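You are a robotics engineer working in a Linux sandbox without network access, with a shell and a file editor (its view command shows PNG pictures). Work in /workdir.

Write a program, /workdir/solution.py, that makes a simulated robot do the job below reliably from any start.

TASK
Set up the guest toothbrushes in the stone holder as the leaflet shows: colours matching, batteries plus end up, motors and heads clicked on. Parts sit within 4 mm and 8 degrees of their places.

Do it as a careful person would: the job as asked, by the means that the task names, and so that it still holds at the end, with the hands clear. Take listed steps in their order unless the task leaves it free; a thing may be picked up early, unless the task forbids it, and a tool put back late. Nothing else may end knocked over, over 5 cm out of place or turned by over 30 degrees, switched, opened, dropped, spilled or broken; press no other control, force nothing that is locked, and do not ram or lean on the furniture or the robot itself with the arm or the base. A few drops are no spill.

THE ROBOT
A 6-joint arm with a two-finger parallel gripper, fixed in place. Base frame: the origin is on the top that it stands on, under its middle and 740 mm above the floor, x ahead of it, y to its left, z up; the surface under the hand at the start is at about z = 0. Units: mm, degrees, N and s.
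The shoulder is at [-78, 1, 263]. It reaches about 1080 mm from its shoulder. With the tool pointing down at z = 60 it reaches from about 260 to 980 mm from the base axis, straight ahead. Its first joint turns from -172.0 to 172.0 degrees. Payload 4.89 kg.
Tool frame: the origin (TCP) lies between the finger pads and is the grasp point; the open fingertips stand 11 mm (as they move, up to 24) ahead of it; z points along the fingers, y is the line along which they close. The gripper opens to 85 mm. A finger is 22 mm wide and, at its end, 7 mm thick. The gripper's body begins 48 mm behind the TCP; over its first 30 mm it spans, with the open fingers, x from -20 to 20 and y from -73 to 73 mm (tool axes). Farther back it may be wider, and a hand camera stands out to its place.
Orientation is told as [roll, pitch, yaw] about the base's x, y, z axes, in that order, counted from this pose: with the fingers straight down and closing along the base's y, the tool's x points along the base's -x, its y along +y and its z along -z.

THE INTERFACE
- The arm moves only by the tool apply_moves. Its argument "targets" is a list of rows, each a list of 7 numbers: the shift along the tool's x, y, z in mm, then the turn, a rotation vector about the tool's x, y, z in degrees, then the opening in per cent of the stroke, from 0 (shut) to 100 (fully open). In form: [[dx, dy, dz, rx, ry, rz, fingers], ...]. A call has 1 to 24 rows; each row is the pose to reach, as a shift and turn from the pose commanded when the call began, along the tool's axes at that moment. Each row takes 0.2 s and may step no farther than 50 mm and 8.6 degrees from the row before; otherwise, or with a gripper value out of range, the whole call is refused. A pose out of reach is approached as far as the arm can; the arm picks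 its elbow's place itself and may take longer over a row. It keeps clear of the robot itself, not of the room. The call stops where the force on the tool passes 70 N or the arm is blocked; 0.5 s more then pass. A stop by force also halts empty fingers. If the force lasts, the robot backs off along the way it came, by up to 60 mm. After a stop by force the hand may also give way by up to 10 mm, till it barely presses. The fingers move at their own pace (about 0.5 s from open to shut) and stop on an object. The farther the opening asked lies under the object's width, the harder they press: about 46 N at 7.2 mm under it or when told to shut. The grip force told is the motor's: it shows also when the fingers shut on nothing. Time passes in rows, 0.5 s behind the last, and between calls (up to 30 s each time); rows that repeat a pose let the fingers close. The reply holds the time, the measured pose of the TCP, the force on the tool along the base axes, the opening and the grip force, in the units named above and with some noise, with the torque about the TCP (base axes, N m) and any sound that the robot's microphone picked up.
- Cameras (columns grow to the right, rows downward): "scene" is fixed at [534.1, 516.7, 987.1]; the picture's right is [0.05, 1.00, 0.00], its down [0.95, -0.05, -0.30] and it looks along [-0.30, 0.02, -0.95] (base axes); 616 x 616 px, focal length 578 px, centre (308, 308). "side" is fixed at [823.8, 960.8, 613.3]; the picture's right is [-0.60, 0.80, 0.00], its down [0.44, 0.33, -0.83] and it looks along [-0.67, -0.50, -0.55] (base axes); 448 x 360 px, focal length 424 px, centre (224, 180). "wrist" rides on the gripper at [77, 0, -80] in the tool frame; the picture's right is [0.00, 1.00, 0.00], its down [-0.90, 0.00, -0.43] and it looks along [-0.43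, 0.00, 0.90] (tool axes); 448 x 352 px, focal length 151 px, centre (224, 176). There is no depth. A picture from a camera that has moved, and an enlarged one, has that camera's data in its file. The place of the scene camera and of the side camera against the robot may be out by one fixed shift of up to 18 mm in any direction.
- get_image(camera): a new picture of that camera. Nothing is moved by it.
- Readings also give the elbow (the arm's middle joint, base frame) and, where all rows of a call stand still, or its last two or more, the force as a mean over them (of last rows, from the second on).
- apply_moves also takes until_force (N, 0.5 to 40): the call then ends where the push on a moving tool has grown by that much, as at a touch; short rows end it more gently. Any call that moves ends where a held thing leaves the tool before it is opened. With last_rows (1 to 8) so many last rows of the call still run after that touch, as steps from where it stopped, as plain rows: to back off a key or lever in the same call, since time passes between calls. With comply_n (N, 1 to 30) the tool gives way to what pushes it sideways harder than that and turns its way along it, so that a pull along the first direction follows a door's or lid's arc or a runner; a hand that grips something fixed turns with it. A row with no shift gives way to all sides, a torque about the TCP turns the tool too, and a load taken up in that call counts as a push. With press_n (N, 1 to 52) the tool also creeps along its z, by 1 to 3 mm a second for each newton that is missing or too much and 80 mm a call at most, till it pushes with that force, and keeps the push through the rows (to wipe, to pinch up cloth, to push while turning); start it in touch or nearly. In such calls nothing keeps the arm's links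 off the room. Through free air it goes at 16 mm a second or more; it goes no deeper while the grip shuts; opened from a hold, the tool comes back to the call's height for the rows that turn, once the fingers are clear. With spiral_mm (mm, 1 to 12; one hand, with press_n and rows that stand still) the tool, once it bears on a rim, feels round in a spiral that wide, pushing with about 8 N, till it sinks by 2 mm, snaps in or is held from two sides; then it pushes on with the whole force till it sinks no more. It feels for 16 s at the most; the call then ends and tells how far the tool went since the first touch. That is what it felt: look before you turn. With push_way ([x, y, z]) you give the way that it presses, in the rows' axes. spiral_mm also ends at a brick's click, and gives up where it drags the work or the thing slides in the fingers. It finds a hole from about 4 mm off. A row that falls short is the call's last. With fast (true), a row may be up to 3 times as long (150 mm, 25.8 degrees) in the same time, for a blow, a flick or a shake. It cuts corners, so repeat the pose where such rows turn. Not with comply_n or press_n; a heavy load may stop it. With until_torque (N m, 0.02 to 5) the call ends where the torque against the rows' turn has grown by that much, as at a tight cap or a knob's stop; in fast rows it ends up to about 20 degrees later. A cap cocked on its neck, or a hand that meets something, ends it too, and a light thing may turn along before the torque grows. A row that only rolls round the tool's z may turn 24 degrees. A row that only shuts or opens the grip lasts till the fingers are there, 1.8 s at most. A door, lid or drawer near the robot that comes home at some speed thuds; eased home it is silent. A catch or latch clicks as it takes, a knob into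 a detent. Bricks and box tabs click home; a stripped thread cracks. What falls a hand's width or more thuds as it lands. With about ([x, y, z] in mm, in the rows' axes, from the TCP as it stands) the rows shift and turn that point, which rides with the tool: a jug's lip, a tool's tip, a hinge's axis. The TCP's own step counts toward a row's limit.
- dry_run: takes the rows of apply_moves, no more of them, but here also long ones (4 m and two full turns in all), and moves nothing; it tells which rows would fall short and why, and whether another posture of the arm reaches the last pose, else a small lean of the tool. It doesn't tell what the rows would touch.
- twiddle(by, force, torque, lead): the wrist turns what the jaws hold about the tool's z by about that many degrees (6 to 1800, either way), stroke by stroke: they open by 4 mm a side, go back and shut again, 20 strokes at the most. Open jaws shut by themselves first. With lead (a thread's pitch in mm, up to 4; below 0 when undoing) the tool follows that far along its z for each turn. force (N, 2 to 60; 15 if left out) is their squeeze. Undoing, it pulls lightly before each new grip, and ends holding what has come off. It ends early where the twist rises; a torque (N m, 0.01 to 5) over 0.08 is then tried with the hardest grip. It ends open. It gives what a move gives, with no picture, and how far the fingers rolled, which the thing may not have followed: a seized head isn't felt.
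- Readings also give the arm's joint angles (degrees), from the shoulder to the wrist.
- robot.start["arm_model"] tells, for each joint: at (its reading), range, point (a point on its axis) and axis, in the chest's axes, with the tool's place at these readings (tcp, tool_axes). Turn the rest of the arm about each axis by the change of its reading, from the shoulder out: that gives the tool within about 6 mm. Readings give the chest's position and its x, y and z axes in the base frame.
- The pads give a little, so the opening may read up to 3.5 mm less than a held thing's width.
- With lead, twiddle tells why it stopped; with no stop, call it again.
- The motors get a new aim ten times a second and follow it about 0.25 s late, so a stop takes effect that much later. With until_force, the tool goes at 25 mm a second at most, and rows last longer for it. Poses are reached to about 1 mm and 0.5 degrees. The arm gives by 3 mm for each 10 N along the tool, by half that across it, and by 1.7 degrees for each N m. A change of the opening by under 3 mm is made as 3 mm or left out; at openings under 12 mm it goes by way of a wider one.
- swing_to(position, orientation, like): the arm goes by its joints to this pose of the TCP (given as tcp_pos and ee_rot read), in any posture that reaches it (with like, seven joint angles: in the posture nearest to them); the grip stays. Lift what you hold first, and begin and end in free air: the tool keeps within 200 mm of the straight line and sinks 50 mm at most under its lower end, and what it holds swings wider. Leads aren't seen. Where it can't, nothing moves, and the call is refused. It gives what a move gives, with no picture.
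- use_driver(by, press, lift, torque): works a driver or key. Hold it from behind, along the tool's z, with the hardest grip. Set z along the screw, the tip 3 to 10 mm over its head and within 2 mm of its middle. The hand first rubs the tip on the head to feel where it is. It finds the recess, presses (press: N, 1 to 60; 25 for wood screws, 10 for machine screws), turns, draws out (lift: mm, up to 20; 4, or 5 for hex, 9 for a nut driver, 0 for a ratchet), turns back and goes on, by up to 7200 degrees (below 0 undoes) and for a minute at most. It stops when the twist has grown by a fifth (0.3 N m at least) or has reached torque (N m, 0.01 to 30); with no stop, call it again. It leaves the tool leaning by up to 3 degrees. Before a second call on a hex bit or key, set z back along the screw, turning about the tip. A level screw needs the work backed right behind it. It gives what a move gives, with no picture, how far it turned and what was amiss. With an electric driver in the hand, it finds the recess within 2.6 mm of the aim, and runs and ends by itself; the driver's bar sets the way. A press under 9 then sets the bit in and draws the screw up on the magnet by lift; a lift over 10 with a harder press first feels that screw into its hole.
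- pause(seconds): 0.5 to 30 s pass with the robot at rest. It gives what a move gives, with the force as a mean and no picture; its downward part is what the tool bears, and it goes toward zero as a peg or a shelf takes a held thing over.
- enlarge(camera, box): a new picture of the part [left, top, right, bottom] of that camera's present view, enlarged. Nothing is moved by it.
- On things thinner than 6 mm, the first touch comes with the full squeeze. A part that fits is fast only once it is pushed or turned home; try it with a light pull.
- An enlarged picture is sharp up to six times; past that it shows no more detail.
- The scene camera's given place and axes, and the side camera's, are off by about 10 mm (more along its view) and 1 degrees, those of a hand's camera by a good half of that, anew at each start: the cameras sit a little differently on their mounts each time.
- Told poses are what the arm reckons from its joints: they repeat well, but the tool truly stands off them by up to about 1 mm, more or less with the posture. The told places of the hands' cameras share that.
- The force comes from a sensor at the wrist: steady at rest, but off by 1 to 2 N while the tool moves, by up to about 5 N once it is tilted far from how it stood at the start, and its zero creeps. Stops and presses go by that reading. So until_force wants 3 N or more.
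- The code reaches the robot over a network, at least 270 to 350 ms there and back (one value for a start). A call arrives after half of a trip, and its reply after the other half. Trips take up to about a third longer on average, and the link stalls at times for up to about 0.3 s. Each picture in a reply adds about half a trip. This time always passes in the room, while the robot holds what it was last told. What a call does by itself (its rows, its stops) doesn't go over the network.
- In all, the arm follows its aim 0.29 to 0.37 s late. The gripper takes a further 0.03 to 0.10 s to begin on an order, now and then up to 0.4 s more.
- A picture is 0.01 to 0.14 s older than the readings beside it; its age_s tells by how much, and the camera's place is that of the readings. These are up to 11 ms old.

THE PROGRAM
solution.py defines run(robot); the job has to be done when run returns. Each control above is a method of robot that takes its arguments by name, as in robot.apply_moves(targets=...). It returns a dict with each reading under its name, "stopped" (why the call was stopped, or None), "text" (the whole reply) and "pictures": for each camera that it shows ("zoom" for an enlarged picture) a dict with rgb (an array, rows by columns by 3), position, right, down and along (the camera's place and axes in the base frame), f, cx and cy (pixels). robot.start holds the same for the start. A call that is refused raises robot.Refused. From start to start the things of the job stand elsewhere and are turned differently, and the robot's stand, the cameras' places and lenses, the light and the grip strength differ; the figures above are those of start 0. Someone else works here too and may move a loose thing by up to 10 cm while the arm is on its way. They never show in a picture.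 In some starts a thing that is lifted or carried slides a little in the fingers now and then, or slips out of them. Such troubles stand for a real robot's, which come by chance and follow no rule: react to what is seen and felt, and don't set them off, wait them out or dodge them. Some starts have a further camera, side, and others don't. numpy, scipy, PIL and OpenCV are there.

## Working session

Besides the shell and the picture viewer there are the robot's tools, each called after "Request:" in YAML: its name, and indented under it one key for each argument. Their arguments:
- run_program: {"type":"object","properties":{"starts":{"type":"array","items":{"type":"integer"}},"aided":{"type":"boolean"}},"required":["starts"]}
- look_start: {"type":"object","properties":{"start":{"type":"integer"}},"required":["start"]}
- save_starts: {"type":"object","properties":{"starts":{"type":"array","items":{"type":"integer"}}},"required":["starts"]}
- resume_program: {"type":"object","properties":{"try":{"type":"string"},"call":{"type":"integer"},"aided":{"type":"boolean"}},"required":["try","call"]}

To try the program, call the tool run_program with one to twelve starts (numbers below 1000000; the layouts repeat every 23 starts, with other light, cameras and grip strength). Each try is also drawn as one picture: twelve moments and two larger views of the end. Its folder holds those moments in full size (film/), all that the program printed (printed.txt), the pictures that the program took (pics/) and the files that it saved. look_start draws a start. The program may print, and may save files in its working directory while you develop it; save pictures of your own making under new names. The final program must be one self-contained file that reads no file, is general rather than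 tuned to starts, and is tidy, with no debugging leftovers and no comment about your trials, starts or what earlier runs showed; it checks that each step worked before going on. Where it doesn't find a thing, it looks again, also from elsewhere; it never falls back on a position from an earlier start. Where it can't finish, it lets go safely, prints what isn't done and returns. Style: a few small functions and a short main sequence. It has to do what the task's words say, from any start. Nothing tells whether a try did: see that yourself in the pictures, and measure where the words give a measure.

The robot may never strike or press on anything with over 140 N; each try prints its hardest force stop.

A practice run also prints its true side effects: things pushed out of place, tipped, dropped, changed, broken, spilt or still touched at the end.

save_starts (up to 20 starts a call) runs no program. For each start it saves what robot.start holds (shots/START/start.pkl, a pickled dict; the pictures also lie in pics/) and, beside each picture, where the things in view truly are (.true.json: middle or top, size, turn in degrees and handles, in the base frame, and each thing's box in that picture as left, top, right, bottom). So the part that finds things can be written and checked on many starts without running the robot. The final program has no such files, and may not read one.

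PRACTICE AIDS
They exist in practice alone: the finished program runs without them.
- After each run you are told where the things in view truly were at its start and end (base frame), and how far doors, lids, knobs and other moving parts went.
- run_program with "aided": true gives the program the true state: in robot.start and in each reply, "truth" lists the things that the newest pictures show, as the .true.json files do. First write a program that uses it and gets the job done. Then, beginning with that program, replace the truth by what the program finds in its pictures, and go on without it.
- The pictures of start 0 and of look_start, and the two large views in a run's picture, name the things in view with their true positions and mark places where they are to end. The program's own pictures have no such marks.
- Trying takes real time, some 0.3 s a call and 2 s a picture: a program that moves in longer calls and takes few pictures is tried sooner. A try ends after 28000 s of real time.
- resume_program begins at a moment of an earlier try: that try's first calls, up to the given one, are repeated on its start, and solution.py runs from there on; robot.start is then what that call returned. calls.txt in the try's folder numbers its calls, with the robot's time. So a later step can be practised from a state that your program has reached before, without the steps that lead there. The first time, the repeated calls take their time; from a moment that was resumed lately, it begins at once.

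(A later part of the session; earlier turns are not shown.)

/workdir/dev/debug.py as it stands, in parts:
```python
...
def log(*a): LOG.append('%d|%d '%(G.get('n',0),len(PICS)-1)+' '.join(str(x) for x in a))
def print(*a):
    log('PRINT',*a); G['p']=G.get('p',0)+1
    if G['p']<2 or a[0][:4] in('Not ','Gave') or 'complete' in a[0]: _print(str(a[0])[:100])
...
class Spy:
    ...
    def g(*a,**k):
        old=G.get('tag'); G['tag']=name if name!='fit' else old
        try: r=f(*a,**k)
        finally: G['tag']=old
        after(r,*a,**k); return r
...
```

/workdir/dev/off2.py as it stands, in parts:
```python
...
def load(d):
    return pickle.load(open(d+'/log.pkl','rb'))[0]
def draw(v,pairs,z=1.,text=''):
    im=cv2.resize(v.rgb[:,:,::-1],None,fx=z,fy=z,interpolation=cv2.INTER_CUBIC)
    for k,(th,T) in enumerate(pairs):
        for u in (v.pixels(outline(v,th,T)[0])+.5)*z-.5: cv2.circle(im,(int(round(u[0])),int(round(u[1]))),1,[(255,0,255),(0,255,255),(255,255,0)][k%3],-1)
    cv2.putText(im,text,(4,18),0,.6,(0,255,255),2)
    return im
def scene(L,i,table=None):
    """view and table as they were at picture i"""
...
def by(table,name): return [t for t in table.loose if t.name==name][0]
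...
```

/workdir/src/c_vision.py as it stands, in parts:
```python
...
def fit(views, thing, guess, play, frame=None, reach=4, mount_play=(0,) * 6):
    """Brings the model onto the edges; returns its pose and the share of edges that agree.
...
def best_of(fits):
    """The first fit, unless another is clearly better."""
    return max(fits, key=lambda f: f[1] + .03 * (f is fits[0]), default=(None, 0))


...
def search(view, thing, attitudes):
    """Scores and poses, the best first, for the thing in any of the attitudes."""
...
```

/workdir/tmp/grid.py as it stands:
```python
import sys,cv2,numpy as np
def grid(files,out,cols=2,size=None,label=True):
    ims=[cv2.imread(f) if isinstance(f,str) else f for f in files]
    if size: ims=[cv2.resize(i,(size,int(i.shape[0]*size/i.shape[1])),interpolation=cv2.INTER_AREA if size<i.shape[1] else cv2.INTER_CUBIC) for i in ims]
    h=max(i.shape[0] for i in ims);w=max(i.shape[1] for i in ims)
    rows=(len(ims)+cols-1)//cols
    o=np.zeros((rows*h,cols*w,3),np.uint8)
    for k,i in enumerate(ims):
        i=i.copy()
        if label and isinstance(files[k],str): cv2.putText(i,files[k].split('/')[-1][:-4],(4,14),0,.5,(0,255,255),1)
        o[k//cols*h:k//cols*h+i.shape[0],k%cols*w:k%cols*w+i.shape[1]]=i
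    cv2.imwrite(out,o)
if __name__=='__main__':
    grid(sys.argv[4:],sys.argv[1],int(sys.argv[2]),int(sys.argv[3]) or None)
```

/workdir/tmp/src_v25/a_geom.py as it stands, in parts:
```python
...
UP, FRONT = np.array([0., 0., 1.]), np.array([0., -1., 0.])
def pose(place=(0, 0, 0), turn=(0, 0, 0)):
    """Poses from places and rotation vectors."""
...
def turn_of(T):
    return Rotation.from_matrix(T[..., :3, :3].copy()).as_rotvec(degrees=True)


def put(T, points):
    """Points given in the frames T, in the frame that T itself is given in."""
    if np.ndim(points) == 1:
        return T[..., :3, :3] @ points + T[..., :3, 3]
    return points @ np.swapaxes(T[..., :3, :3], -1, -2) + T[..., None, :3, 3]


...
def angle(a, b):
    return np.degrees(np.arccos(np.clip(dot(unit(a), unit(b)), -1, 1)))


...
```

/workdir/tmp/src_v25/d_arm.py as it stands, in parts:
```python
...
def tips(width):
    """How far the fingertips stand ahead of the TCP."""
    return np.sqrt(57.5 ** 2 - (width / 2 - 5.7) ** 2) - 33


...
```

View /workdir/tmp/a.png

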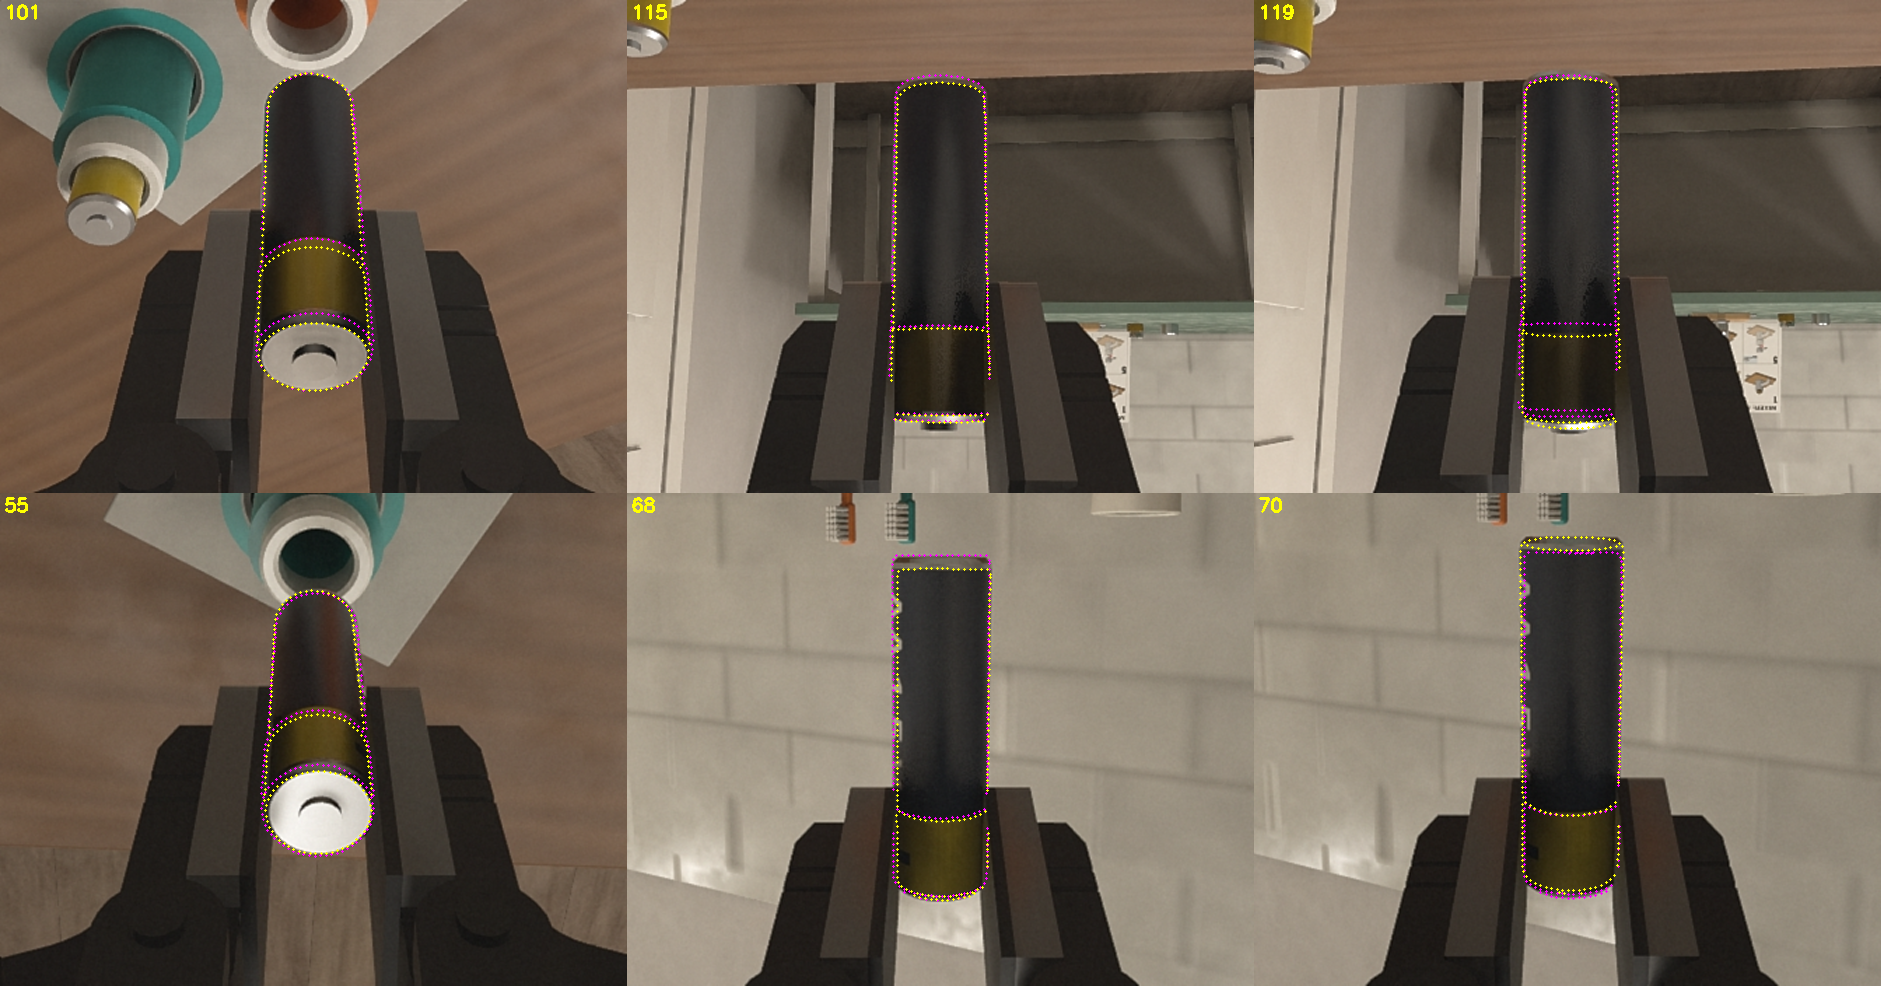

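```bash
cd /workdir && cat > tmp/t38.py <<'E'
exec(open('dev/off2.py').read())
import re
out=[]
for d in sorted(glob.glob('runs/02[035]_*')+glob.glob('runs/019_*')):
    L=load(d); first=False
    for l in open(d+'/log.txt'):
        m=re.search(r'PLAN (.*) h (\d+) lean (\d+)',l)
        if m: name,h,lean=m[1],int(m[2]),int(m[3])
        m=re.search(r' took (\S+)',l)
        if m: first=True; w=float(m[1])
        m=re.search(r'\|(\d+)  held shift (\S+)',l)
        if m and first:
            first=False; i=int(m[1]); out.append((d,i,name,h,lean,w,float(m[2]),dict(L[i],mount=L[-1]['mount'],stone=L[-1]['stone'])))
pickle.dump(out,open('tmp/held.pkl','wb')); print(len(out))
E
python3 tmp/t38.py; cat > tmp/t39.py <<'E'
exec(open('dev/off2.py').read())
from multiprocessing import Pool
D=pickle.load(open('tmp/held.pkl','rb'))
def one(x):
    d,i,name,h,ln,w,shift,l=x
    view,tb=scene([l],0); part=by(tb,name); tool=l['tool']; ih=inv(tool)@part.pose; grip=[g for g in part.grips if g.height==h][0]
    lean = np.degrees(np.arctan2(ih[0, 2], ih[2, 2]))
    pads = tool @ pose((0, 0, tips(l['width']) - 11), (0, lean, 0))
    drops, play = (0, 6, 12), (3, .3, 3, .3, 5, 5)
    if grip.taper: drops, play = [(w - l['width']) / grip.taper], (1, .3, .1, .3, 5, 1)
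    slides = [pads @ pose(-drop * UP, (0, tilt, 0)) @ inv(pads) for drop, tilt in product(drops, (0, -6, 6, -14, 14))]
    T, q = best_of([fit([view], part, slide @ part.pose, play, pads) for slide in slides])
    T0,q0=fit([view],part,slides[0]@part.pose,(.1,.1,.1,.1,.2,1),pads,reach=2)
    f=lambda T:(lambda M:np.r_[M[[0,2],3],turn_of(M)[1:]])(inv(pads)@T@inv(part.pose)@pads)
    err=None
    if l['truth']:
        c=[t for t in l['truth'] if t['name'].split()[-1]==('battery' if name[0]=='b' else name.split()[-1])]
        if c: t=min(c,key=lambda t:norm(t['centre']-part.centre)); err=((t['centre']-part.centre)@pads[:3,:3])[[0,2]],t['tilt']
    return d[5:],i,name,h,ln,q0,q,f(T0),f(T),err,w-l['width']
with Pool(2) as P: R=P.map(one,D)
pickle.dump(R,open('tmp/heldR.pkl','wb'))
np.set_printoptions(precision=1)
for r in sorted(R,key=lambda r:(r[2][0]=='b',r[2].split()[-1],r[3],r[6]-r[5])):
    if r[6]-r[5]>.1 or abs(r[8][:2]).max()>1.5 or abs(r[8][2])>2.5: print(r[0],r[1],r[2][:3],r[2][-4:],r[3],r[4],'%.2f %.2f'%r[5:7],r[8],r[9] and r[9][0],r[9] and r[9][1],'%.1f'%r[10])
E
time OMP_NUM_THREADS=1 python3 tmp/t39.py
```

```text
435
023_start7 364 cup cup 62 0 0.75 0.85 [-0.2  0.7  0.3 -0.1] [-0.4  0.6] 0 0.0
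023_start7 326 cup cup 62 0 0.77 0.88 [-0.5  0.   0.3 -0.5] [-0.3 -0.4] 0 0.0
020_start3 171 cup cup 62 0 0.64 0.75 [-0.7  0.7  0.2 -1. ] [-1.   0.4] 0 0.0
023_start7 245 cup cup 62 0 0.73 0.85 [-0.3  0.7  0.1 -0.8] [ 0.2 -0.3] 0 0.0
023_start7 218 cup cup 62 135 0.48 0.60 [-0.4 -0.4 -3.1  0.5] [0.1 0.4] 90 0.0
025_start105 160 cup cup 62 0 0.68 0.80 [-0.7  0.3 -0.1 -1.1] None None 0.6
025_start103 137 cup cup 62 0 0.72 0.86 [-0.5  0.4  0.1  2. ] None None 0.0
020_start22 160 cup cup 62 10 0.67 0.82 [-1.   1.   0.4  0.3] [-0.5  0.6] 0 0.0
023_start1 260 cup cup 62 30 0.28 0.43 [ -4.5  -8.1  12.  -16.2] [ -2.  -12.3] 13 0.0
023_start17 227 cup cup 62 0 0.62 0.78 [-0.3  0.7  0.2  1.2] [-0.2  0.5] 0 0.0
025_start111 178 cup cup 62 0 0.66 0.82 [ 0.   0.7  0.4 -1.1] None None 0.0
025_start108 171 cup cup 62 0 0.59 0.76 [-0.7 -0.2  0.2 -0.4] None None 0.0
020_start16 154 cup cup 62 0 0.47 0.76 [-0.5 -0.7  0.5 -0.1] [-0.7 -0.2] 0 0.0
023_start7 345 cup cup 62 0 0.39 0.85 [ 1.   0.7  0.3 -0.2] [1.  0.6] 0 0.0
025_start100 81 ora ndle 47 10 0.50 0.63 [ 0.3 -0.1  0.1 -1.2] None None 0.0
020_start4 48 ora ndle 47 0 0.49 0.63 [0.4 0.6 0.2 0.4] [0.4 1.5] 0 0.0
023_start8 92 ora ndle 47 50 0.66 0.79 [ 1.8 -0.1  2.   3.3] [0.2 0.1] 1 0.0
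020_start2 68 tea ndle 47 0 0.69 0.83 [ 0.1 -1.  -0.3  0. ] [0.1 0.1] 0 0.0
023_start11 55 ora ndle 47 60 0.62 0.77 [ 0.6  0.5 -0.   1.8] [-0.8 -0.3] 1 0.0
025_start108 40 tea ndle 47 0 0.58 0.74 [-0.1 -0.9  0.1 -0. ] None None 0.0
020_start12 75 tea ndle 47 30 0.67 0.83 [ 0.7  0.4 -0.3  1.2] [0.5 0.3] 0 0.0
023_start11 38 tea ndle 47 0 0.63 0.80 [ 0.2 -1.  -0.1 -2. ] [ 0.3 -0.7] 0 0.0
023_start14 65 ora ndle 47 20 0.13 0.32 [  0.6 -13.3 -13.8 -20.9] [ 11.1 -26.1] 20 5.6
023_start19 39 tea ndle 47 0 0.55 0.76 [ 0.1 -1.3  0.1  0.1] [-0.4 -0.3] 0 0.0
020_start16 50 ora ndle 47 10 0.42 0.64 [ 0.1  0.1 -0.3 -0.6] [-0.  1.] 0 0.0
020_start21 42 tea ndle 47 0 0.60 0.84 [ 0.  -1.1 -0.  -0.2] [-0.1 -0.7] 0 0.0
023_start8 84 ora ndle 47 10 0.13 0.39 [ -3.4 -10.2 -12.2 -10.7] [ -0.9 -28.9] 7 7.0
023_start9 76 ora ndle 47 50 0.53 0.79 [-1.2 -1.4 -0.3  1.3] [-0.8 -1. ] 0 0.0
023_start1 75 tea ndle 47 0 0.56 0.82 [ 0.4  0.3 -0.  -2.1] [0.1 0.2] 0 0.0
023_start19 56 ora ndle 47 40 0.49 0.77 [ 2.9 -1.8  0.9  0.9] [ 1.6 -0.5] 2 0.0
025_start109 49 tea ndle 47 10 0.40 0.71 [ 0.9  1.4 -0.1 -1.3] None None 0.0
023_start15 42 tea ndle 47 0 0.41 0.77 [-0.2 -1.8 -0.1  0. ] [-0.5 -1.3] 0 0.0
025_start102 62 ora ndle 47 0 0.27 0.67 [-0.4 -3.6 -0.1  1. ] None None 0.0
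025_start102 52 tea ndle 47 0 0.38 0.80 [-0.8  0.1 -0.   7.7] None None 0.0
023_start15 213 ora head 17 90 0.64 0.76 [ 0.6  0.3 -0.3 -2.4] [0.5 0.4] 90 0.0
023_start15 234 ora head 17 90 0.66 0.77 [ 0.   0.6 -0.6  2.7] [-0.3  0.4] 90 0.0
023_start15 192 ora head 17 90 0.63 0.76 [ 0.4  1.2 -0.3  2.5] [-0.  1.] 90 0.0
023_start17 191 ora head 17 50 0.74 0.87 [-0.1  0.6  1.   4.7] [-0.6  0.8] 1 0.0
023_start17 165 tea head 17 50 0.54 0.69 [-0.5 -0.3  0.4  2.2] [-0.2  0.2] 1 0.0
023_start15 220 ora head 17 90 0.60 0.76 [ 0.6  0.9 -0.5 -0.8] [0.1 0.4] 90 0.0
023_start15 199 ora head 17 90 0.61 0.76 [ 0.4  1.2 -0.6  1.4] [0.3 1.4] 90 0.0
020_start3 154 ora head 63 0 0.60 0.71 [-0.3  1.3 -0.4 -0.9] [0.6 0.3] 0 0.0
023_start11 190 ora head 63 0 0.66 0.77 [-0.5  1.7 -0.5  0.9] [1.  1.4] 0 0.4
025_start107 154 ora head 63 0 0.64 0.75 [ 0.4  0.6 -0.2 -0.2] None None 0.0
025_start109 158 ora head 63 0 0.62 0.76 [-0.7 -0.7 -0.6  0.3] None None 0.0
025_start110 140 tea head 63 0 0.71 0.85 [-0.6  0.8 -0.2  0.4] None None 0.3
023_start11 174 tea head 63 0 0.67 0.82 [-0.5 -0.3 -0.   0.1] [ 0.8 -0.4] 0 0.0
023_start14 196 ora head 63 0 0.50 0.65 [-1.2 -0.1 -0.2  0.6] [-0.7  0.6] 0 0.0
023_start9 183 tea head 63 0 0.68 0.83 [ 0.3  0.6 -0.1  1.1] [1.4 0.3] 0 0.0
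025_start107 144 tea head 63 0 0.74 0.89 [ 0.4 -0.2  0.   0.2] None None 0.0
025_start102 131 tea head 63 0 0.56 0.74 [ 0.1  0.6 -0.5  0.6] None None 0.4
025_start101 140 ora head 63 0 0.52 0.77 [-1.4  0.7 -0.3  0.4] None None 0.0
020_start2 159 ora head 63 0 0.39 0.67 [-0.5  1.5 -0.5  0.6] [1.2 1.8] 0 0.0
025_start102 141 ora head 63 0 0.40 0.68 [-1.6  0.9 -0.8  2.4] None None 0.4
023_start17 173 tea head 63 0 0.44 0.84 [-2.   1.5 -0.7  0.1] [-0.9 -0.2] 0 0.0
023_start8 177 tea otor 20 50 0.71 0.72 [-1.4  0.6  3.  -0.3] [0.9 0.8] 0 0.0
025_start107 93 tea otor 20 50 0.61 0.70 [ 0.4  1.5  0.3 -2.4] None None 0.0
025_start109 115 ora otor 20 90 0.76 0.86 [ 0.5  0.3 -0.2  1. ] None None 0.0
023_start14 136 ora otor 20 50 0.65 0.76 [ 0.1  1.1 -0.4 -1.8] [-0.5  1.3] 1 0.0
020_start22 95 tea otor 20 50 0.59 0.70 [0.3 0.6 0.2 2.2] [0.7 0. ] 1 0.0
023_start7 85 tea otor 20 50 0.63 0.75 [ 0.2  0.5 -0.6  0.5] [-0.1  0.2] 1 0.0
025_start102 111 ora otor 20 50 0.47 0.59 [-0.5 -0.7  0.  -4.1] None None 0.0
025_start104 103 tea otor 20 90 0.71 0.83 [ 0.2  0.4 -0.   0. ] None None 0.0
023_start11 146 ora otor 20 40 0.73 0.86 [-0.9 -1.1  0.7  6.3] [ 0.4 -1.3] 1 0.0
023_start9 139 ora otor 20 90 0.71 0.84 [-0.3  0.4  0.   0.8] [-0.3  0.3] 90 0.0
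025_start103 90 ora otor 20 40 0.63 0.77 [ 1.4 -0.  -0.4 -3.8] None None 0.0
023_start17 119 ora otor 20 40 0.42 0.57 [-0.8 -0.6  0.7 -3.5] [-0.6 -0.9] 1 0.0
023_start15 125 ora otor 20 40 0.43 0.57 [ 0.8 -0.   1.4 -0.1] [-0.  0.] 1 0.0
023_start14 110 tea otor 20 40 0.43 0.59 [ 1.1  0.   0.7 -1.5] [ 1.  -0.1] 0 0.0
023_start10 116 ora otor 20 40 0.43 0.58 [ 1.2  0.4 -0.2 -3.2] [1.4 0.1] 1 0.0
023_start14 103 tea otor 20 120 0.71 0.87 [-0.4  0.9 -0.1 -0.2] [-0.1  0.3] 90 0.0
023_start19 185 ora otor 20 50 0.61 0.77 [-1.2 -0.5  0.9  1.6] [-0.6  0.3] 1 0.0
020_start12 146 ora otor 20 105 0.68 0.85 [0.2 0.8 0.1 0.4] [-0.2  0. ] 90 0.0
023_start1 115 tea otor 20 50 0.53 0.69 [-0.9 -1.8 -0.   1. ] [-1.1 -1.4] 1 0.0
023_start15 139 ora otor 20 90 0.66 0.84 [ 0.1 -0.3 -0.2  0. ] [ 0.2 -1.1] 90 0.0
023_start15 145 ora otor 20 50 0.35 0.54 [-3.8  2.5 16.2  1.9] [-0.2  0.4] 1 0.0
025_start106 100 tea otor 20 50 0.52 0.71 [ 0.2  0.9  0.  -3.2] None None 0.0
023_start8 218 ora otor 20 50 0.43 0.63 [ 0.8 -0.8  3.   2.7] [ 2.2 -1.2] 4 0.0
020_start16 79 tea otor 20 40 0.40 0.60 [1.1 0.9 0.1 1. ] [0.5 0.4] 1 0.0
020_start19 78 tea otor 20 40 0.41 0.63 [-0.6  0.9  0.6  1.4] [-0.7  1.3] 1 0.0
020_start19 104 ora otor 20 50 0.50 0.72 [-0.3  0.4 -0.3  6.9] [-0.2  0.1] 0 0.0
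025_start111 102 tea otor 20 40 0.27 0.52 [ 0.7 -1.1 -0.6  5.7] None None 0.0
025_start105 90 tea otor 20 40 0.21 0.49 [1.4 0.3 1.7 1.8] None None 0.0
023_start11 127 tea otor 20 50 0.42 0.71 [ 4.1  2.3  0.2 -0.7] [2.7 1.8] 1 0.3
025_start103 80 tea otor 45 0 0.56 0.66 [ 0.5  0.3 -0.1  2.1] None None 0.0
023_start9 122 tea otor 45 0 0.55 0.66 [ 1.  -0.2  0.  -0.1] [ 1.8 -0. ] 0 0.0
023_start1 123 tea otor 45 0 0.62 0.73 [ 0.   0.3 -0.4  0.6] [ 0.3 -0.1] 0 0.0
019_start18 102 tea otor 45 0 0.57 0.70 [ 0.3  0.4 -0.3  1.4] [0.8 0.4] 0 0.0
023_start17 146 ora otor 45 0 0.54 0.68 [0.6 0.2 0.  0. ] [ 0.3 -0.1] 0 0.0
019_start18 121 ora otor 45 0 0.48 0.62 [ 0.   0.3 -0.2 -4.5] [1.  1.1] 0 0.0
025_start100 164 ora otor 45 0 0.54 0.70 [ 0.7 -1.9  0.7  4.7] None None 0.4
025_start108 90 tea otor 45 0 0.51 0.67 [ 0.3 -1.8 -0.1  1.2] None None 0.3
025_start110 111 tea otor 45 0 0.50 0.68 [ 0.6  0.6 -0.1  1.4] None None 0.0
023_start17 132 ora otor 45 0 0.18 0.38 [-3.6 -9.7 25.8 -2.6] [ -6.8 -20.1] 34 2.5
025_start102 120 ora otor 45 0 0.42 0.64 [-0.5  1.2 -0.3  2.5] None None 0.0
025_start109 97 tea otor 45 0 0.47 0.71 [-0.2 -1.4 -0.3 -2.9] None None 0.8
023_start11 136 tea otor 45 0 0.43 0.69 [ 0.5 -2.9 -0.   4.4] [ 0.9 -2.7] 0 0.4
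025_start102 101 tea otor 45 0 0.36 0.64 [ 0.2  1.2 -0.5  3.1] None None 0.0
025_start108 124 ora otor 45 0 0.30 0.67 [ 0.  -4.  -0.2 -6.5] None None 0.3
023_start8 211 ora otor 85 90 0.45 0.59 [2.6 0.9 0.1 0.7] [ 0.5 -1.3] 91 0.0
023_start8 314 too aste 20 60 0.66 0.77 [-1.4 -2.2 -1.5  0.8] [-0.5  0.2] 1 0.0
023_start1 201 too aste 20 50 0.71 0.83 [-0.2 -1.7 -0.9 -1.6] [0.1 1.2] 1 0.0
023_start14 212 too aste 20 90 0.58 0.78 [ 1.5  1.9 -0.8 -0.1] [-0.6  0.3] 90 0.0
023_start14 219 too aste 20 50 0.36 0.64 [ 1.2  0.8  0.  -8.7] [0.9 0.5] 0 0.0
023_start19 248 too aste 73 20 0.41 0.52 [-0.1 -0.  -0.   0.4] [-1.   0.1] 1 0.0
023_start11 206 too aste 73 60 0.48 0.59 [ 3.9 -3.9  9.5 -0.2] [ 0.1 -5.4] 0 1.1
020_start19 144 too aste 73 20 0.38 0.51 [ 0.4 -0.  -0.2  0. ] [-0.2  0.3] 1 0.0
025_start107 164 too aste 73 20 0.39 0.53 [ 0.1 -0.  -0.1  0.2] None None 0.0
025_start105 150 too aste 73 20 0.33 0.52 [ 1.3  0.  -0.1 -0.4] None None 0.0
025_start108 159 too aste 73 20 0.20 0.44 [ 0.7 -1.1 15.7  0.3] None None 0.3
020_start16 70 bat ndle 45 20 0.73 0.70 [ 3.7 -1.6  3.4  0.2] [0.3 0.8] 0 0.0
025_start100 101 bat ndle 45 10 0.68 0.65 [ 5.1 -3.4  4.1  1.6] None None 0.0
023_start8 121 bat ndle 45 10 0.59 0.59 [ 4.4 -2.9  4.   6.6] [0.1 0.5] 0 0.5
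025_start107 82 bat ndle 45 0 0.51 0.54 [ 4.7 -4.8  3.2  4.1] None None 0.0
025_start107 68 bat ndle 45 75 0.53 0.57 [ 4.5  2.  -0.5  2.3] None None 0.0
023_start8 161 bat ndle 45 40 0.62 0.67 [-2.1 -0.  -3.1  1.1] [-0.3  0.2] 1 0.0
023_start15 61 bat ndle 45 0 0.52 0.58 [ 4.5 -4.2  2.7  8.3] [-0.4  0.9] 0 0.0
023_start8 140 bat ndle 45 75 0.40 0.47 [-4.8 -4.5 -3.2 -1.7] [-0.1  0.7] 1 0.0
025_start107 55 bat ndle 45 0 0.52 0.60 [ 4.1 -4.9  3.2  6.1] None None 0.0
025_start101 87 bat ndle 45 0 0.47 0.57 [-0.   0.6 -0.3 -0.4] None None 0.0
025_start109 69 bat ndle 45 0 0.55 0.66 [ 0.2  0.8 -0.2 -0.5] None None 0.0
025_start105 64 bat ndle 45 0 0.52 0.64 [ 0.   0.8 -0.2 -0.2] None None 0.0
019_start18 85 bat ndle 45 0 0.45 0.58 [-0.7  0.2 -0.2  0.4] [-0.7  1. ] 0 0.3
023_start1 92 bat ndle 45 0 0.61 0.74 [-0.5 -0.1 -0.1  0.1] [-0.8  0.5] 0 0.0
023_start11 71 bat ndle 45 75 0.60 0.73 [-0.2 -0.2 -1.   5.5] [1. 0.] 1 0.0
023_start15 74 bat ndle 45 60 0.42 0.56 [ 1.7  1.2 -1.1  0.6] [-1.2  1.1] 1 0.0
025_start109 79 bat ndle 45 0 0.54 0.68 [ 0.2  0.7 -0.2 -0. ] None None 0.0
020_start2 98 bat ndle 45 0 0.47 0.61 [-0.2 -0.6 -0.2 -0.8] [0.1 0.5] 0 0.0
023_start17 66 bat ndle 45 0 0.56 0.71 [-0.1  1.  -0.3 -0.8] [-0.1  1. ] 0 0.0
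023_start10 65 bat ndle 45 10 0.60 0.75 [ 0.5  0.2 -0.9 -1.9] [0.6 1. ] 0 0.0
025_start100 115 bat ndle 45 50 0.58 0.74 [ 2.3  0.2 -0.3  0.7] None None 0.0
023_start19 111 bat ndle 45 50 0.61 0.77 [ 1.3  0.1 -2.7  4. ] [-0.3  0.9] 1 0.0
025_start104 94 bat ndle 45 0 0.48 0.66 [-0.4  0.2 -0.5 -0.8] None None 0.0
025_start106 67 bat ndle 45 0 0.53 0.74 [-0.5 -0.6 -0.4 -0.6] None None 0.3
023_start19 90 bat ndle 45 50 0.44 0.68 [ -4.6 -11.7  12.2   4.5] [-0.4  0. ] 1 0.0
023_start8 109 bat ndle 45 40 0.58 0.88 [-1.4 -4.4  3.3 -1.5] [-0.4  0.4] 1 0.0
020_start3 99 bat ndle 45 0 0.31 0.63 [-0.4 -4.5 -1.3  0.8] [ 0.1 -4.3] 0 0.4
025_start108 70 bat ndle 45 20 0.44 0.83 [-0.7 -5.5 -0.5  0.7] None None 0.0
real	2m0.636s
user	3m57.492s
sys	0m0.309s
```

```bash
cd /workdir && cat > tmp/t40.py <<'E'
exec(open('dev/off2.py').read())
from multiprocessing import Pool
D=pickle.load(open('tmp/held.pkl','rb'))
PL=[(3,.3,3,.3,5,5),(.5,.3,3,.3,1,5),(.25,.2,1,.2,.4,5)]
def one(x):
    d,i,name,h,ln,w,shift,l=x
    view,tb=scene([l],0); part=by(tb,name); tool=l['tool']; ih=inv(tool)@part.pose; grip=[g for g in part.grips if g.height==h][0]
    view.things=[tb.holder]
    lean = np.degrees(np.arctan2(ih[0, 2], ih[2, 2]))
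    pads = tool @ pose((0, 0, tips(l['width']) - 11), (0, lean, 0))
    f=lambda T:(lambda M:np.r_[M[[0,2],3],turn_of(M)[1:]])(inv(pads)@T@inv(part.pose)@pads)
    t=None
    if l['truth']:
        c=[t for t in l['truth'] if t['name'].split()[-1]==('battery' if name[0]=='b' else name.split()[-1])]
        if c: t=min(c,key=lambda t:norm(t['centre']-part.centre))
    e=lambda T:np.r_[((put(T,part.middle)-t['centre'])@pads[:3,:3])[[0,2]],angle(T[:3,2],UP)-t['tilt']] if t else np.full(3,np.nan)
    out=[]
    for play in PL:
        drops=range(0,31,6) if w-l['width']>1.5 else (0,6,12)
        if grip.taper: drops, play = [(w - l['width']) / grip.taper], np.minimum(play,(1, .3, .1, .3, 5, 1))
        slides = [pads @ pose(-drop * UP, (0, tilt, 0)) @ inv(pads) for drop, tilt in product(drops, (0, -6, 6, -14, 14))]
        out.append(np.array([np.r_[q,f(T),e(T)] for T,q in [fit([view], part, slide @ part.pose, play, pads) for slide in slides]]))
    return d[5:],i,name,h,ln,w-l['width'],out,e(part.pose)
with Pool(2) as P: R=P.map(one,D)
pickle.dump(R,open('tmp/heldR.pkl','wb'))
E
time OMP_NUM_THREADS=1 python3 tmp/t40.py
cat > tmp/t41.py <<'E'
import pickle,numpy as np,sys
np.set_printoptions(precision=1,suppress=True,linewidth=200)
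R=pickle.load(open('tmp/heldR.pkl','rb'))
kind=lambda r:('bat' if r[2][0]=='b' else r[2].split()[-1][:4])+str(r[3])
def sel(a,k):
    s=a[:,0]-k*(abs(a[:,1])+.5*abs(a[:,3])+.25*abs(a[:,2])); s[0]+=.03; return a[s.argmax()]
K=sorted({kind(r) for r in R}); print(K)
def rep(name,E):
    E=np.array(E); print(name,' '.join('%4.2f/%4.1f'%(np.sqrt(np.nanmean(np.minimum(x[:,0]**2,9))),np.nanmax(abs(x))) for x in [E[[kind(r)==k and r[5]<1.5 for r in R]] for k in K]))
rep('prior ',[r[7] for r in R])
for p in range(3):
    for k in (0,.02,.04): rep('%d %.2f'%(p,k),[sel(r[6][p],k)[5:] for r in R])
if len(sys.argv)>1:
  for r in R:
    a=sel(r[6][int(sys.argv[1])],float(sys.argv[2]))
    if abs(a[1:3]).max()>2 or abs(a[3])>2 or abs(a[5:]).max()>2.5: print(r[0],r[1],kind(r),r[4],'%.1f'%r[5],'q%.2f'%a[0],'q0 %.2f'%r[6][int(sys.argv[1])][0,0],a[1:5],a[5:])
E
python3 tmp/t41.py 1 .04
```

```text
['bat45', 'bat6', 'cup62', 'hand47', 'head17', 'head63', 'moto20', 'moto45', 'moto85', 'toot20', 'toot73']
prior  0.56/ 4.3 0.06/ 1.2 0.58/12.9 0.50/ 1.9 0.41/ 1.4 0.60/ 2.3 0.71/ 3.8 0.73/ 2.7 0.47/ 1.3 0.61/ 1.2 0.62/ 5.4
0 0.00 1.27/11.4 0.43/ 1.3 0.65/ 8.7 0.48/ 1.4 0.53/ 1.9 0.77/ 1.8 0.57/ 3.1 0.55/ 1.5 2.06/ 2.3 1.25/ 3.1 0.76/ 9.2
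0 0.02 1.01/11.4 0.43/ 1.3 0.65/12.6 0.47/ 1.4 0.53/ 1.9 0.77/ 1.8 0.56/ 1.4 0.55/ 1.5 2.06/ 2.3 1.25/ 3.1 0.93/ 3.2
0 0.04 0.92/ 5.4 0.43/ 1.3 0.65/12.6 0.47/ 1.4 0.53/ 1.9 0.72/ 1.5 0.55/ 1.4 0.55/ 1.5 2.06/ 2.3 1.25/ 3.1 0.93/ 3.2
1 0.00 0.84/13.2 0.38/ 0.4 0.62/ 5.7 0.41/ 1.3 0.46/ 1.0 0.57/ 1.8 0.59/ 3.7 0.63/ 1.5 0.04/ 0.8 0.86/ 2.9 0.72/ 2.3
1 0.02 0.64/ 4.5 0.38/ 0.4 0.50/12.8 0.41/ 1.3 0.46/ 1.0 0.57/ 1.8 0.51/ 1.8 0.63/ 1.5 0.04/ 0.8 0.86/ 2.9 0.70/ 2.2
1 0.04 0.64/ 4.5 0.38/ 0.4 0.50/12.8 0.41/ 1.3 0.46/ 1.0 0.57/ 1.8 0.51/ 1.8 0.63/ 1.5 0.04/ 0.8 0.86/ 2.9 0.70/ 2.2
2 0.00 0.84/13.4 0.02/ 0.7 0.61/ 5.7 0.43/ 1.5 0.42/ 1.0 0.55/ 1.8 0.47/ 4.8 0.68/ 1.7 0.21/ 0.5 0.60/ 2.2 0.67/ 2.1
2 0.02 0.53/ 5.1 0.02/ 0.7 0.48/12.9 0.43/ 1.5 0.42/ 1.0 0.55/ 1.8 0.59/ 2.5 0.68/ 1.7 0.21/ 0.5 0.60/ 2.2 0.67/ 2.1
2 0.04 0.53/ 5.1 0.02/ 0.7 0.48/12.9 0.43/ 1.5 0.42/ 1.0 0.55/ 1.8 0.65/ 3.9 0.68/ 1.7 0.21/ 0.5 0.60/ 2.2 0.67/ 2.1
020_start3 99 bat45 0 0.4 q0.62 q0 0.62 [-0.1 -4.8 -0.4 -0. ] [-0.1 -0.5  0.4]
023_start1 201 toot20 50 0.0 q0.83 q0 0.83 [-0.2 -1.6 -0.8 -1.7] [-0.7 -2.9 -0.1]
023_start1 260 cup62 30 0.0 q0.28 q0 0.28 [ 0.  -0.6 -0.2  9. ] [  2.1  11.8 -12.8]
023_start11 127 moto20 50 0.3 q0.58 q0 0.58 [ 0.8  1.7  2.  -1. ] [-1.  -0.4  1.1]
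023_start11 136 moto45 0 0.4 q0.68 q0 0.68 [ 0.3 -2.6 -0.2  4.4] [-0.6  0.1  0.1]
023_start11 206 toot73 60 1.1 q0.51 q0 0.51 [-0.  -3.9  0.3 -0.8] [-0.3  1.5  0.4]
023_start14 65 hand47 20 5.6 q0.14 q0 0.14 [-0.1 -1.2  0.6  1.8] [-11.3  24.8 -19.1]
023_start17 132 moto45 0 2.5 q0.21 q0 0.21 [-0.2  2.9  0.7  1. ] [  6.5  23.  -33. ]
023_start19 90 bat45 50 0.0 q0.50 q0 0.42 [ 0.3  2.2 -4.1 -2.6] [2.2 1.5 2.9]
023_start8 84 hand47 10 7.0 q0.14 q0 0.14 [-0.1  1.1  0.5  0.8] [ 0.7 30.  -6.3]
023_start8 109 bat45 40 0.0 q0.86 q0 0.75 [-1.2 -4.2  0.2 -1.4] [-0.9 -4.5 -0.6]
023_start8 211 moto85 90 0.0 q0.63 q0 0.60 [ 0.  -2.1 -0.8  9.6] [ 0.  -0.8 -0.4]
023_start8 218 moto20 50 0.0 q0.61 q0 0.61 [ 0.5 -0.8  2.8  2.3] [-0.5  0.2 -1.4]
025_start102 62 hand47 0 0.0 q0.66 q0 0.66 [-0.1 -3.8  0.1 -0.3] [nan nan nan]
025_start108 70 bat45 20 0.0 q0.83 q0 0.52 [-0.1 -5.9 -0.1  1. ] [nan nan nan]
025_start108 124 moto45 0 0.3 q0.67 q0 0.67 [ 0.  -4.  -0.2 -6.6] [nan nan nan]
real	2m7.765s
user	4m9.874s
sys	0m0.237s
```

```bash
cd /workdir && sed -i 's/    s=a\[:,0\]-k.*/    s=a[:,0]-k*(.5*abs(a[:,3])+.25*abs(a[:,2])); return a[s.argmax()]/' tmp/t41.py && python3 tmp/t41.py 1 .02 | sed -n '1,2p;6,8p;12,$p'; cat > tmp/depths.py <<'E'
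import re,glob,sys,numpy as np
D={};N={}
for f in [f for p in sys.argv[1:] for f in glob.glob(f'runs/{p}*/log.txt')]:
    for l in open(f):
        m=re.search(r'PLAN (.*) h .* goal \(\S+ \S+ (\S+) \| tilt (\S+)',l)
        if m: n='battery' if m[1][0]=='b' else m[1].split()[-1]; z=float(m[2]); up=float(m[3])<5; k=0
        k=k+1 if 'held shift' in l else globals().get('k',0)
        m=re.search(r'let go \(\S+ \S+ (\S+)',l)
        if m and z>5 and up: D.setdefault(n,[]).append(round(float(m[1])-z,1)); N.setdefault(n,[]).append(k)
for k in D: print(k,len(D[k]),sorted(D[k])[:3],sorted(D[k])[-10:],np.bincount(N[k]))
E
python3 tmp/depths.py 019 020 023 025
```

```text
['bat45', 'bat6', 'cup62', 'hand47', 'head17', 'head63', 'moto20', 'moto45', 'moto85', 'toot20', 'toot73']
prior  0.56/ 4.3 0.06/ 1.2 0.58/12.9 0.50/ 1.9 0.41/ 1.4 0.60/ 2.3 0.71/ 3.8 0.73/ 2.7 0.47/ 1.3 0.61/ 1.2 0.62/ 5.4
1 0.00 0.92/13.2 0.38/ 0.4 0.62/ 5.7 0.41/ 2.7 0.45/ 1.1 0.58/ 2.0 0.69/ 4.7 0.61/ 1.4 0.04/ 0.8 0.94/ 5.8 0.73/ 2.3
1 0.02 0.65/ 4.5 0.38/ 0.4 0.50/12.8 0.41/ 1.4 0.43/ 1.1 0.57/ 1.8 0.52/ 3.2 0.60/ 1.4 0.04/ 0.8 0.86/ 2.9 0.73/ 2.3
1 0.04 0.65/ 4.5 0.38/ 0.4 0.50/12.8 0.41/ 1.4 0.43/ 0.9 0.56/ 1.8 0.51/ 1.8 0.60/ 1.4 0.04/ 0.8 0.86/ 2.9 0.72/ 2.3
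020_start3 99 bat45 0 0.4 q0.63 q0 0.62 [ 0.1 -5.1 -0.5  0. ] [ 0.1 -0.8  0.5]
023_start1 201 toot20 50 0.0 q0.83 q0 0.83 [-0.2 -1.6 -0.8 -1.7] [-0.7 -2.9 -0.1]
023_start1 260 cup62 30 0.0 q0.28 q0 0.28 [ 0.  -0.6 -0.2  9. ] [  2.1  11.8 -12.8]
023_start11 127 moto20 50 0.3 q0.58 q0 0.58 [ 0.8  1.7  2.  -1. ] [-1.  -0.4  1.1]
023_start11 136 moto45 0 0.4 q0.68 q0 0.68 [ 0.4 -2.8 -0.1  4.4] [-0.5 -0.1  0.1]
023_start11 206 toot73 60 1.1 q0.51 q0 0.51 [-0.  -3.9  0.3 -0.8] [-0.3  1.5  0.4]
023_start14 65 hand47 20 5.6 q0.29 q0 0.14 [ -0.   -0.8 -14.  -15.8] [-8.  25.6 -6.2]
023_start17 132 moto45 0 2.5 q0.37 q0 0.21 [ -0.2 -18.9   0.6  -1.2] [  6.6   1.2 -33.2]
023_start19 90 bat45 50 0.0 q0.50 q0 0.42 [ 0.3  2.2 -4.1 -2.6] [2.2 1.5 2.9]
023_start8 84 hand47 10 7.0 q0.44 q0 0.14 [ -0.  -29.6  -0.   -0.3] [ 0.9 -0.7 -6.7]
023_start8 109 bat45 40 0.0 q0.86 q0 0.75 [-1.2 -4.2  0.2 -1.4] [-0.9 -4.5 -0.6]
023_start8 177 moto20 50 0.0 q0.72 q0 0.69 [-1.3  0.8  3.1 -0.2] [-0.9  0.3  3.2]
023_start8 211 moto85 90 0.0 q0.63 q0 0.60 [ 0.  -2.1 -0.8  9.6] [ 0.  -0.8 -0.4]
023_start8 218 moto20 50 0.0 q0.61 q0 0.61 [ 0.5 -0.8  2.8  2.3] [-0.5  0.2 -1.4]
025_start102 62 hand47 0 0.0 q0.67 q0 0.66 [-0.1 -3.9  0.1  0.7] [nan nan nan]
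025_start108 70 bat45 20 0.0 q0.83 q0 0.52 [-0.1 -5.9 -0.1  1. ] [nan nan nan]
025_start108 124 moto45 0 0.3 q0.67 q0 0.67 [ 0.  -4.  -0.2 -6.6] [nan nan nan]
025_start108 159 toot73 20 0.3 q0.40 q0 0.20 [ 0.1 -1.1 14.1  0.3] [nan nan nan]
handle 61 [-1.8, -1.7, -1.1] [0.3, 0.3, 0.3, 0.3, 0.4, 0.4, 0.6, 0.7, 0.7, 1.0] [ 0 59  1  1]
battery 67 [-51.3, -37.2, -1.4] [5.9, 6.1, 8.7, 12.1, 25.1, 31.7, 32.8, 33.1, 34.5, 34.9] [ 0 54  9  2  1  0  1]
motor 68 [-65.8, -1.6, -1.5] [0.3, 0.3, 0.3, 0.4, 0.4, 0.4, 0.5, 0.9, 0.9, 2.5] [ 5 61  1  1]
head 63 [-1.1, -0.5, -0.4] [0.9, 0.9, 1.1, 1.2, 1.3, 1.3, 1.3, 1.5, 1.8, 7.2] [ 1 62]
toothpaste 30 [-0.4, -0.3, -0.3] [0.2, 0.3, 0.3, 0.3, 0.3, 0.3, 0.5, 0.5, 2.1, 3.5] [ 1 27  1  0  1]
cup 46 [-22.2, -22.1, -22.1] [0.4, 0.4, 0.4, 0.4, 0.5, 0.5, 0.5, 0.7, 1.1, 2.3] [ 0 29  0  1  0  0 12  4]
```

```bash
cd /workdir && awk '/PLAN toothpaste/{p=1} /inspect cup/{p=0} p' runs/025_start108/log.txt | cut -c1-180; cat > tmp/t37.py <<'E'
exec(open('dev/off2.py').read())
ims=[]
for d,n,idx in (('025_start108','toothpaste',(159,161,163)),('025_start107','toothpaste',(164,)),('025_start105','toothpaste',(150,)),('023_start11','toothpaste',(206,))):
  L=load('runs/'+d)
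  for i in idx:
    v,tb=scene(L,i); p=by(tb,n); T=L[i]['tool']@inv(L[i+1]['tool'])@L[i+1]['poses'][n]
    ims.append(draw(v,[(p,p.pose)]+[(p,T)]*bool(L[i+1]['held']),1.2,str(i)))
grid(ims,'tmp/a.png',3,None)
E
python3 tmp/t37.py
```

```text
601|154 PLAN toothpaste h 73 lean 20 room 20.0 20.0 goal (310.7 628.9 22.0 | tilt 0.0 yaw 44.2)
606|155  track toothpaste (160.8 666.9 0.0 | tilt 0.0 yaw 105.3) q0.79 
608|156  track toothpaste (160.9 667.1 0.0 | tilt 0.0 yaw 105.4) q0.80 
616|156  took 11.2 28.1 [24.5 -0.  81.7] [-19.7   0.  -53.8]
621|158  track holder (326.5 643.8 0.0 | tilt 0.0 yaw -135.8) q0.90 
622|159  held shift 19.0 [41.7 -1.  73.7] [-33.6   0.3 -46.4] 10.9 [39, 76, 23] 43 
624|160  track holder (326.1 643.8 0.0 | tilt 0.0 yaw -135.8) q0.92 
625|161  held shift 1.5 [42.9 -0.8 72.9] [-34.4   0.2 -45.8] 10.9 [79, 21, 52] 55 
628|161  stop stopped in row 6: touch pos None [303.2, 621.8, 121.3] [-0.5, -1.5, -2.3] 10.9
629|161  stop None None [301.5, 620.7, 108.1] [-0.2, -4.2, 5.9] 10.9
629|161  let go (309.1 627.3 24.1 | tilt 0.4 yaw 44.0) [-0.2, -4.2, 5.9]
640|163 inspect toothpaste True (310.3 628.9 21.3 | tilt 0.3 yaw 48.3) q0.81 
```

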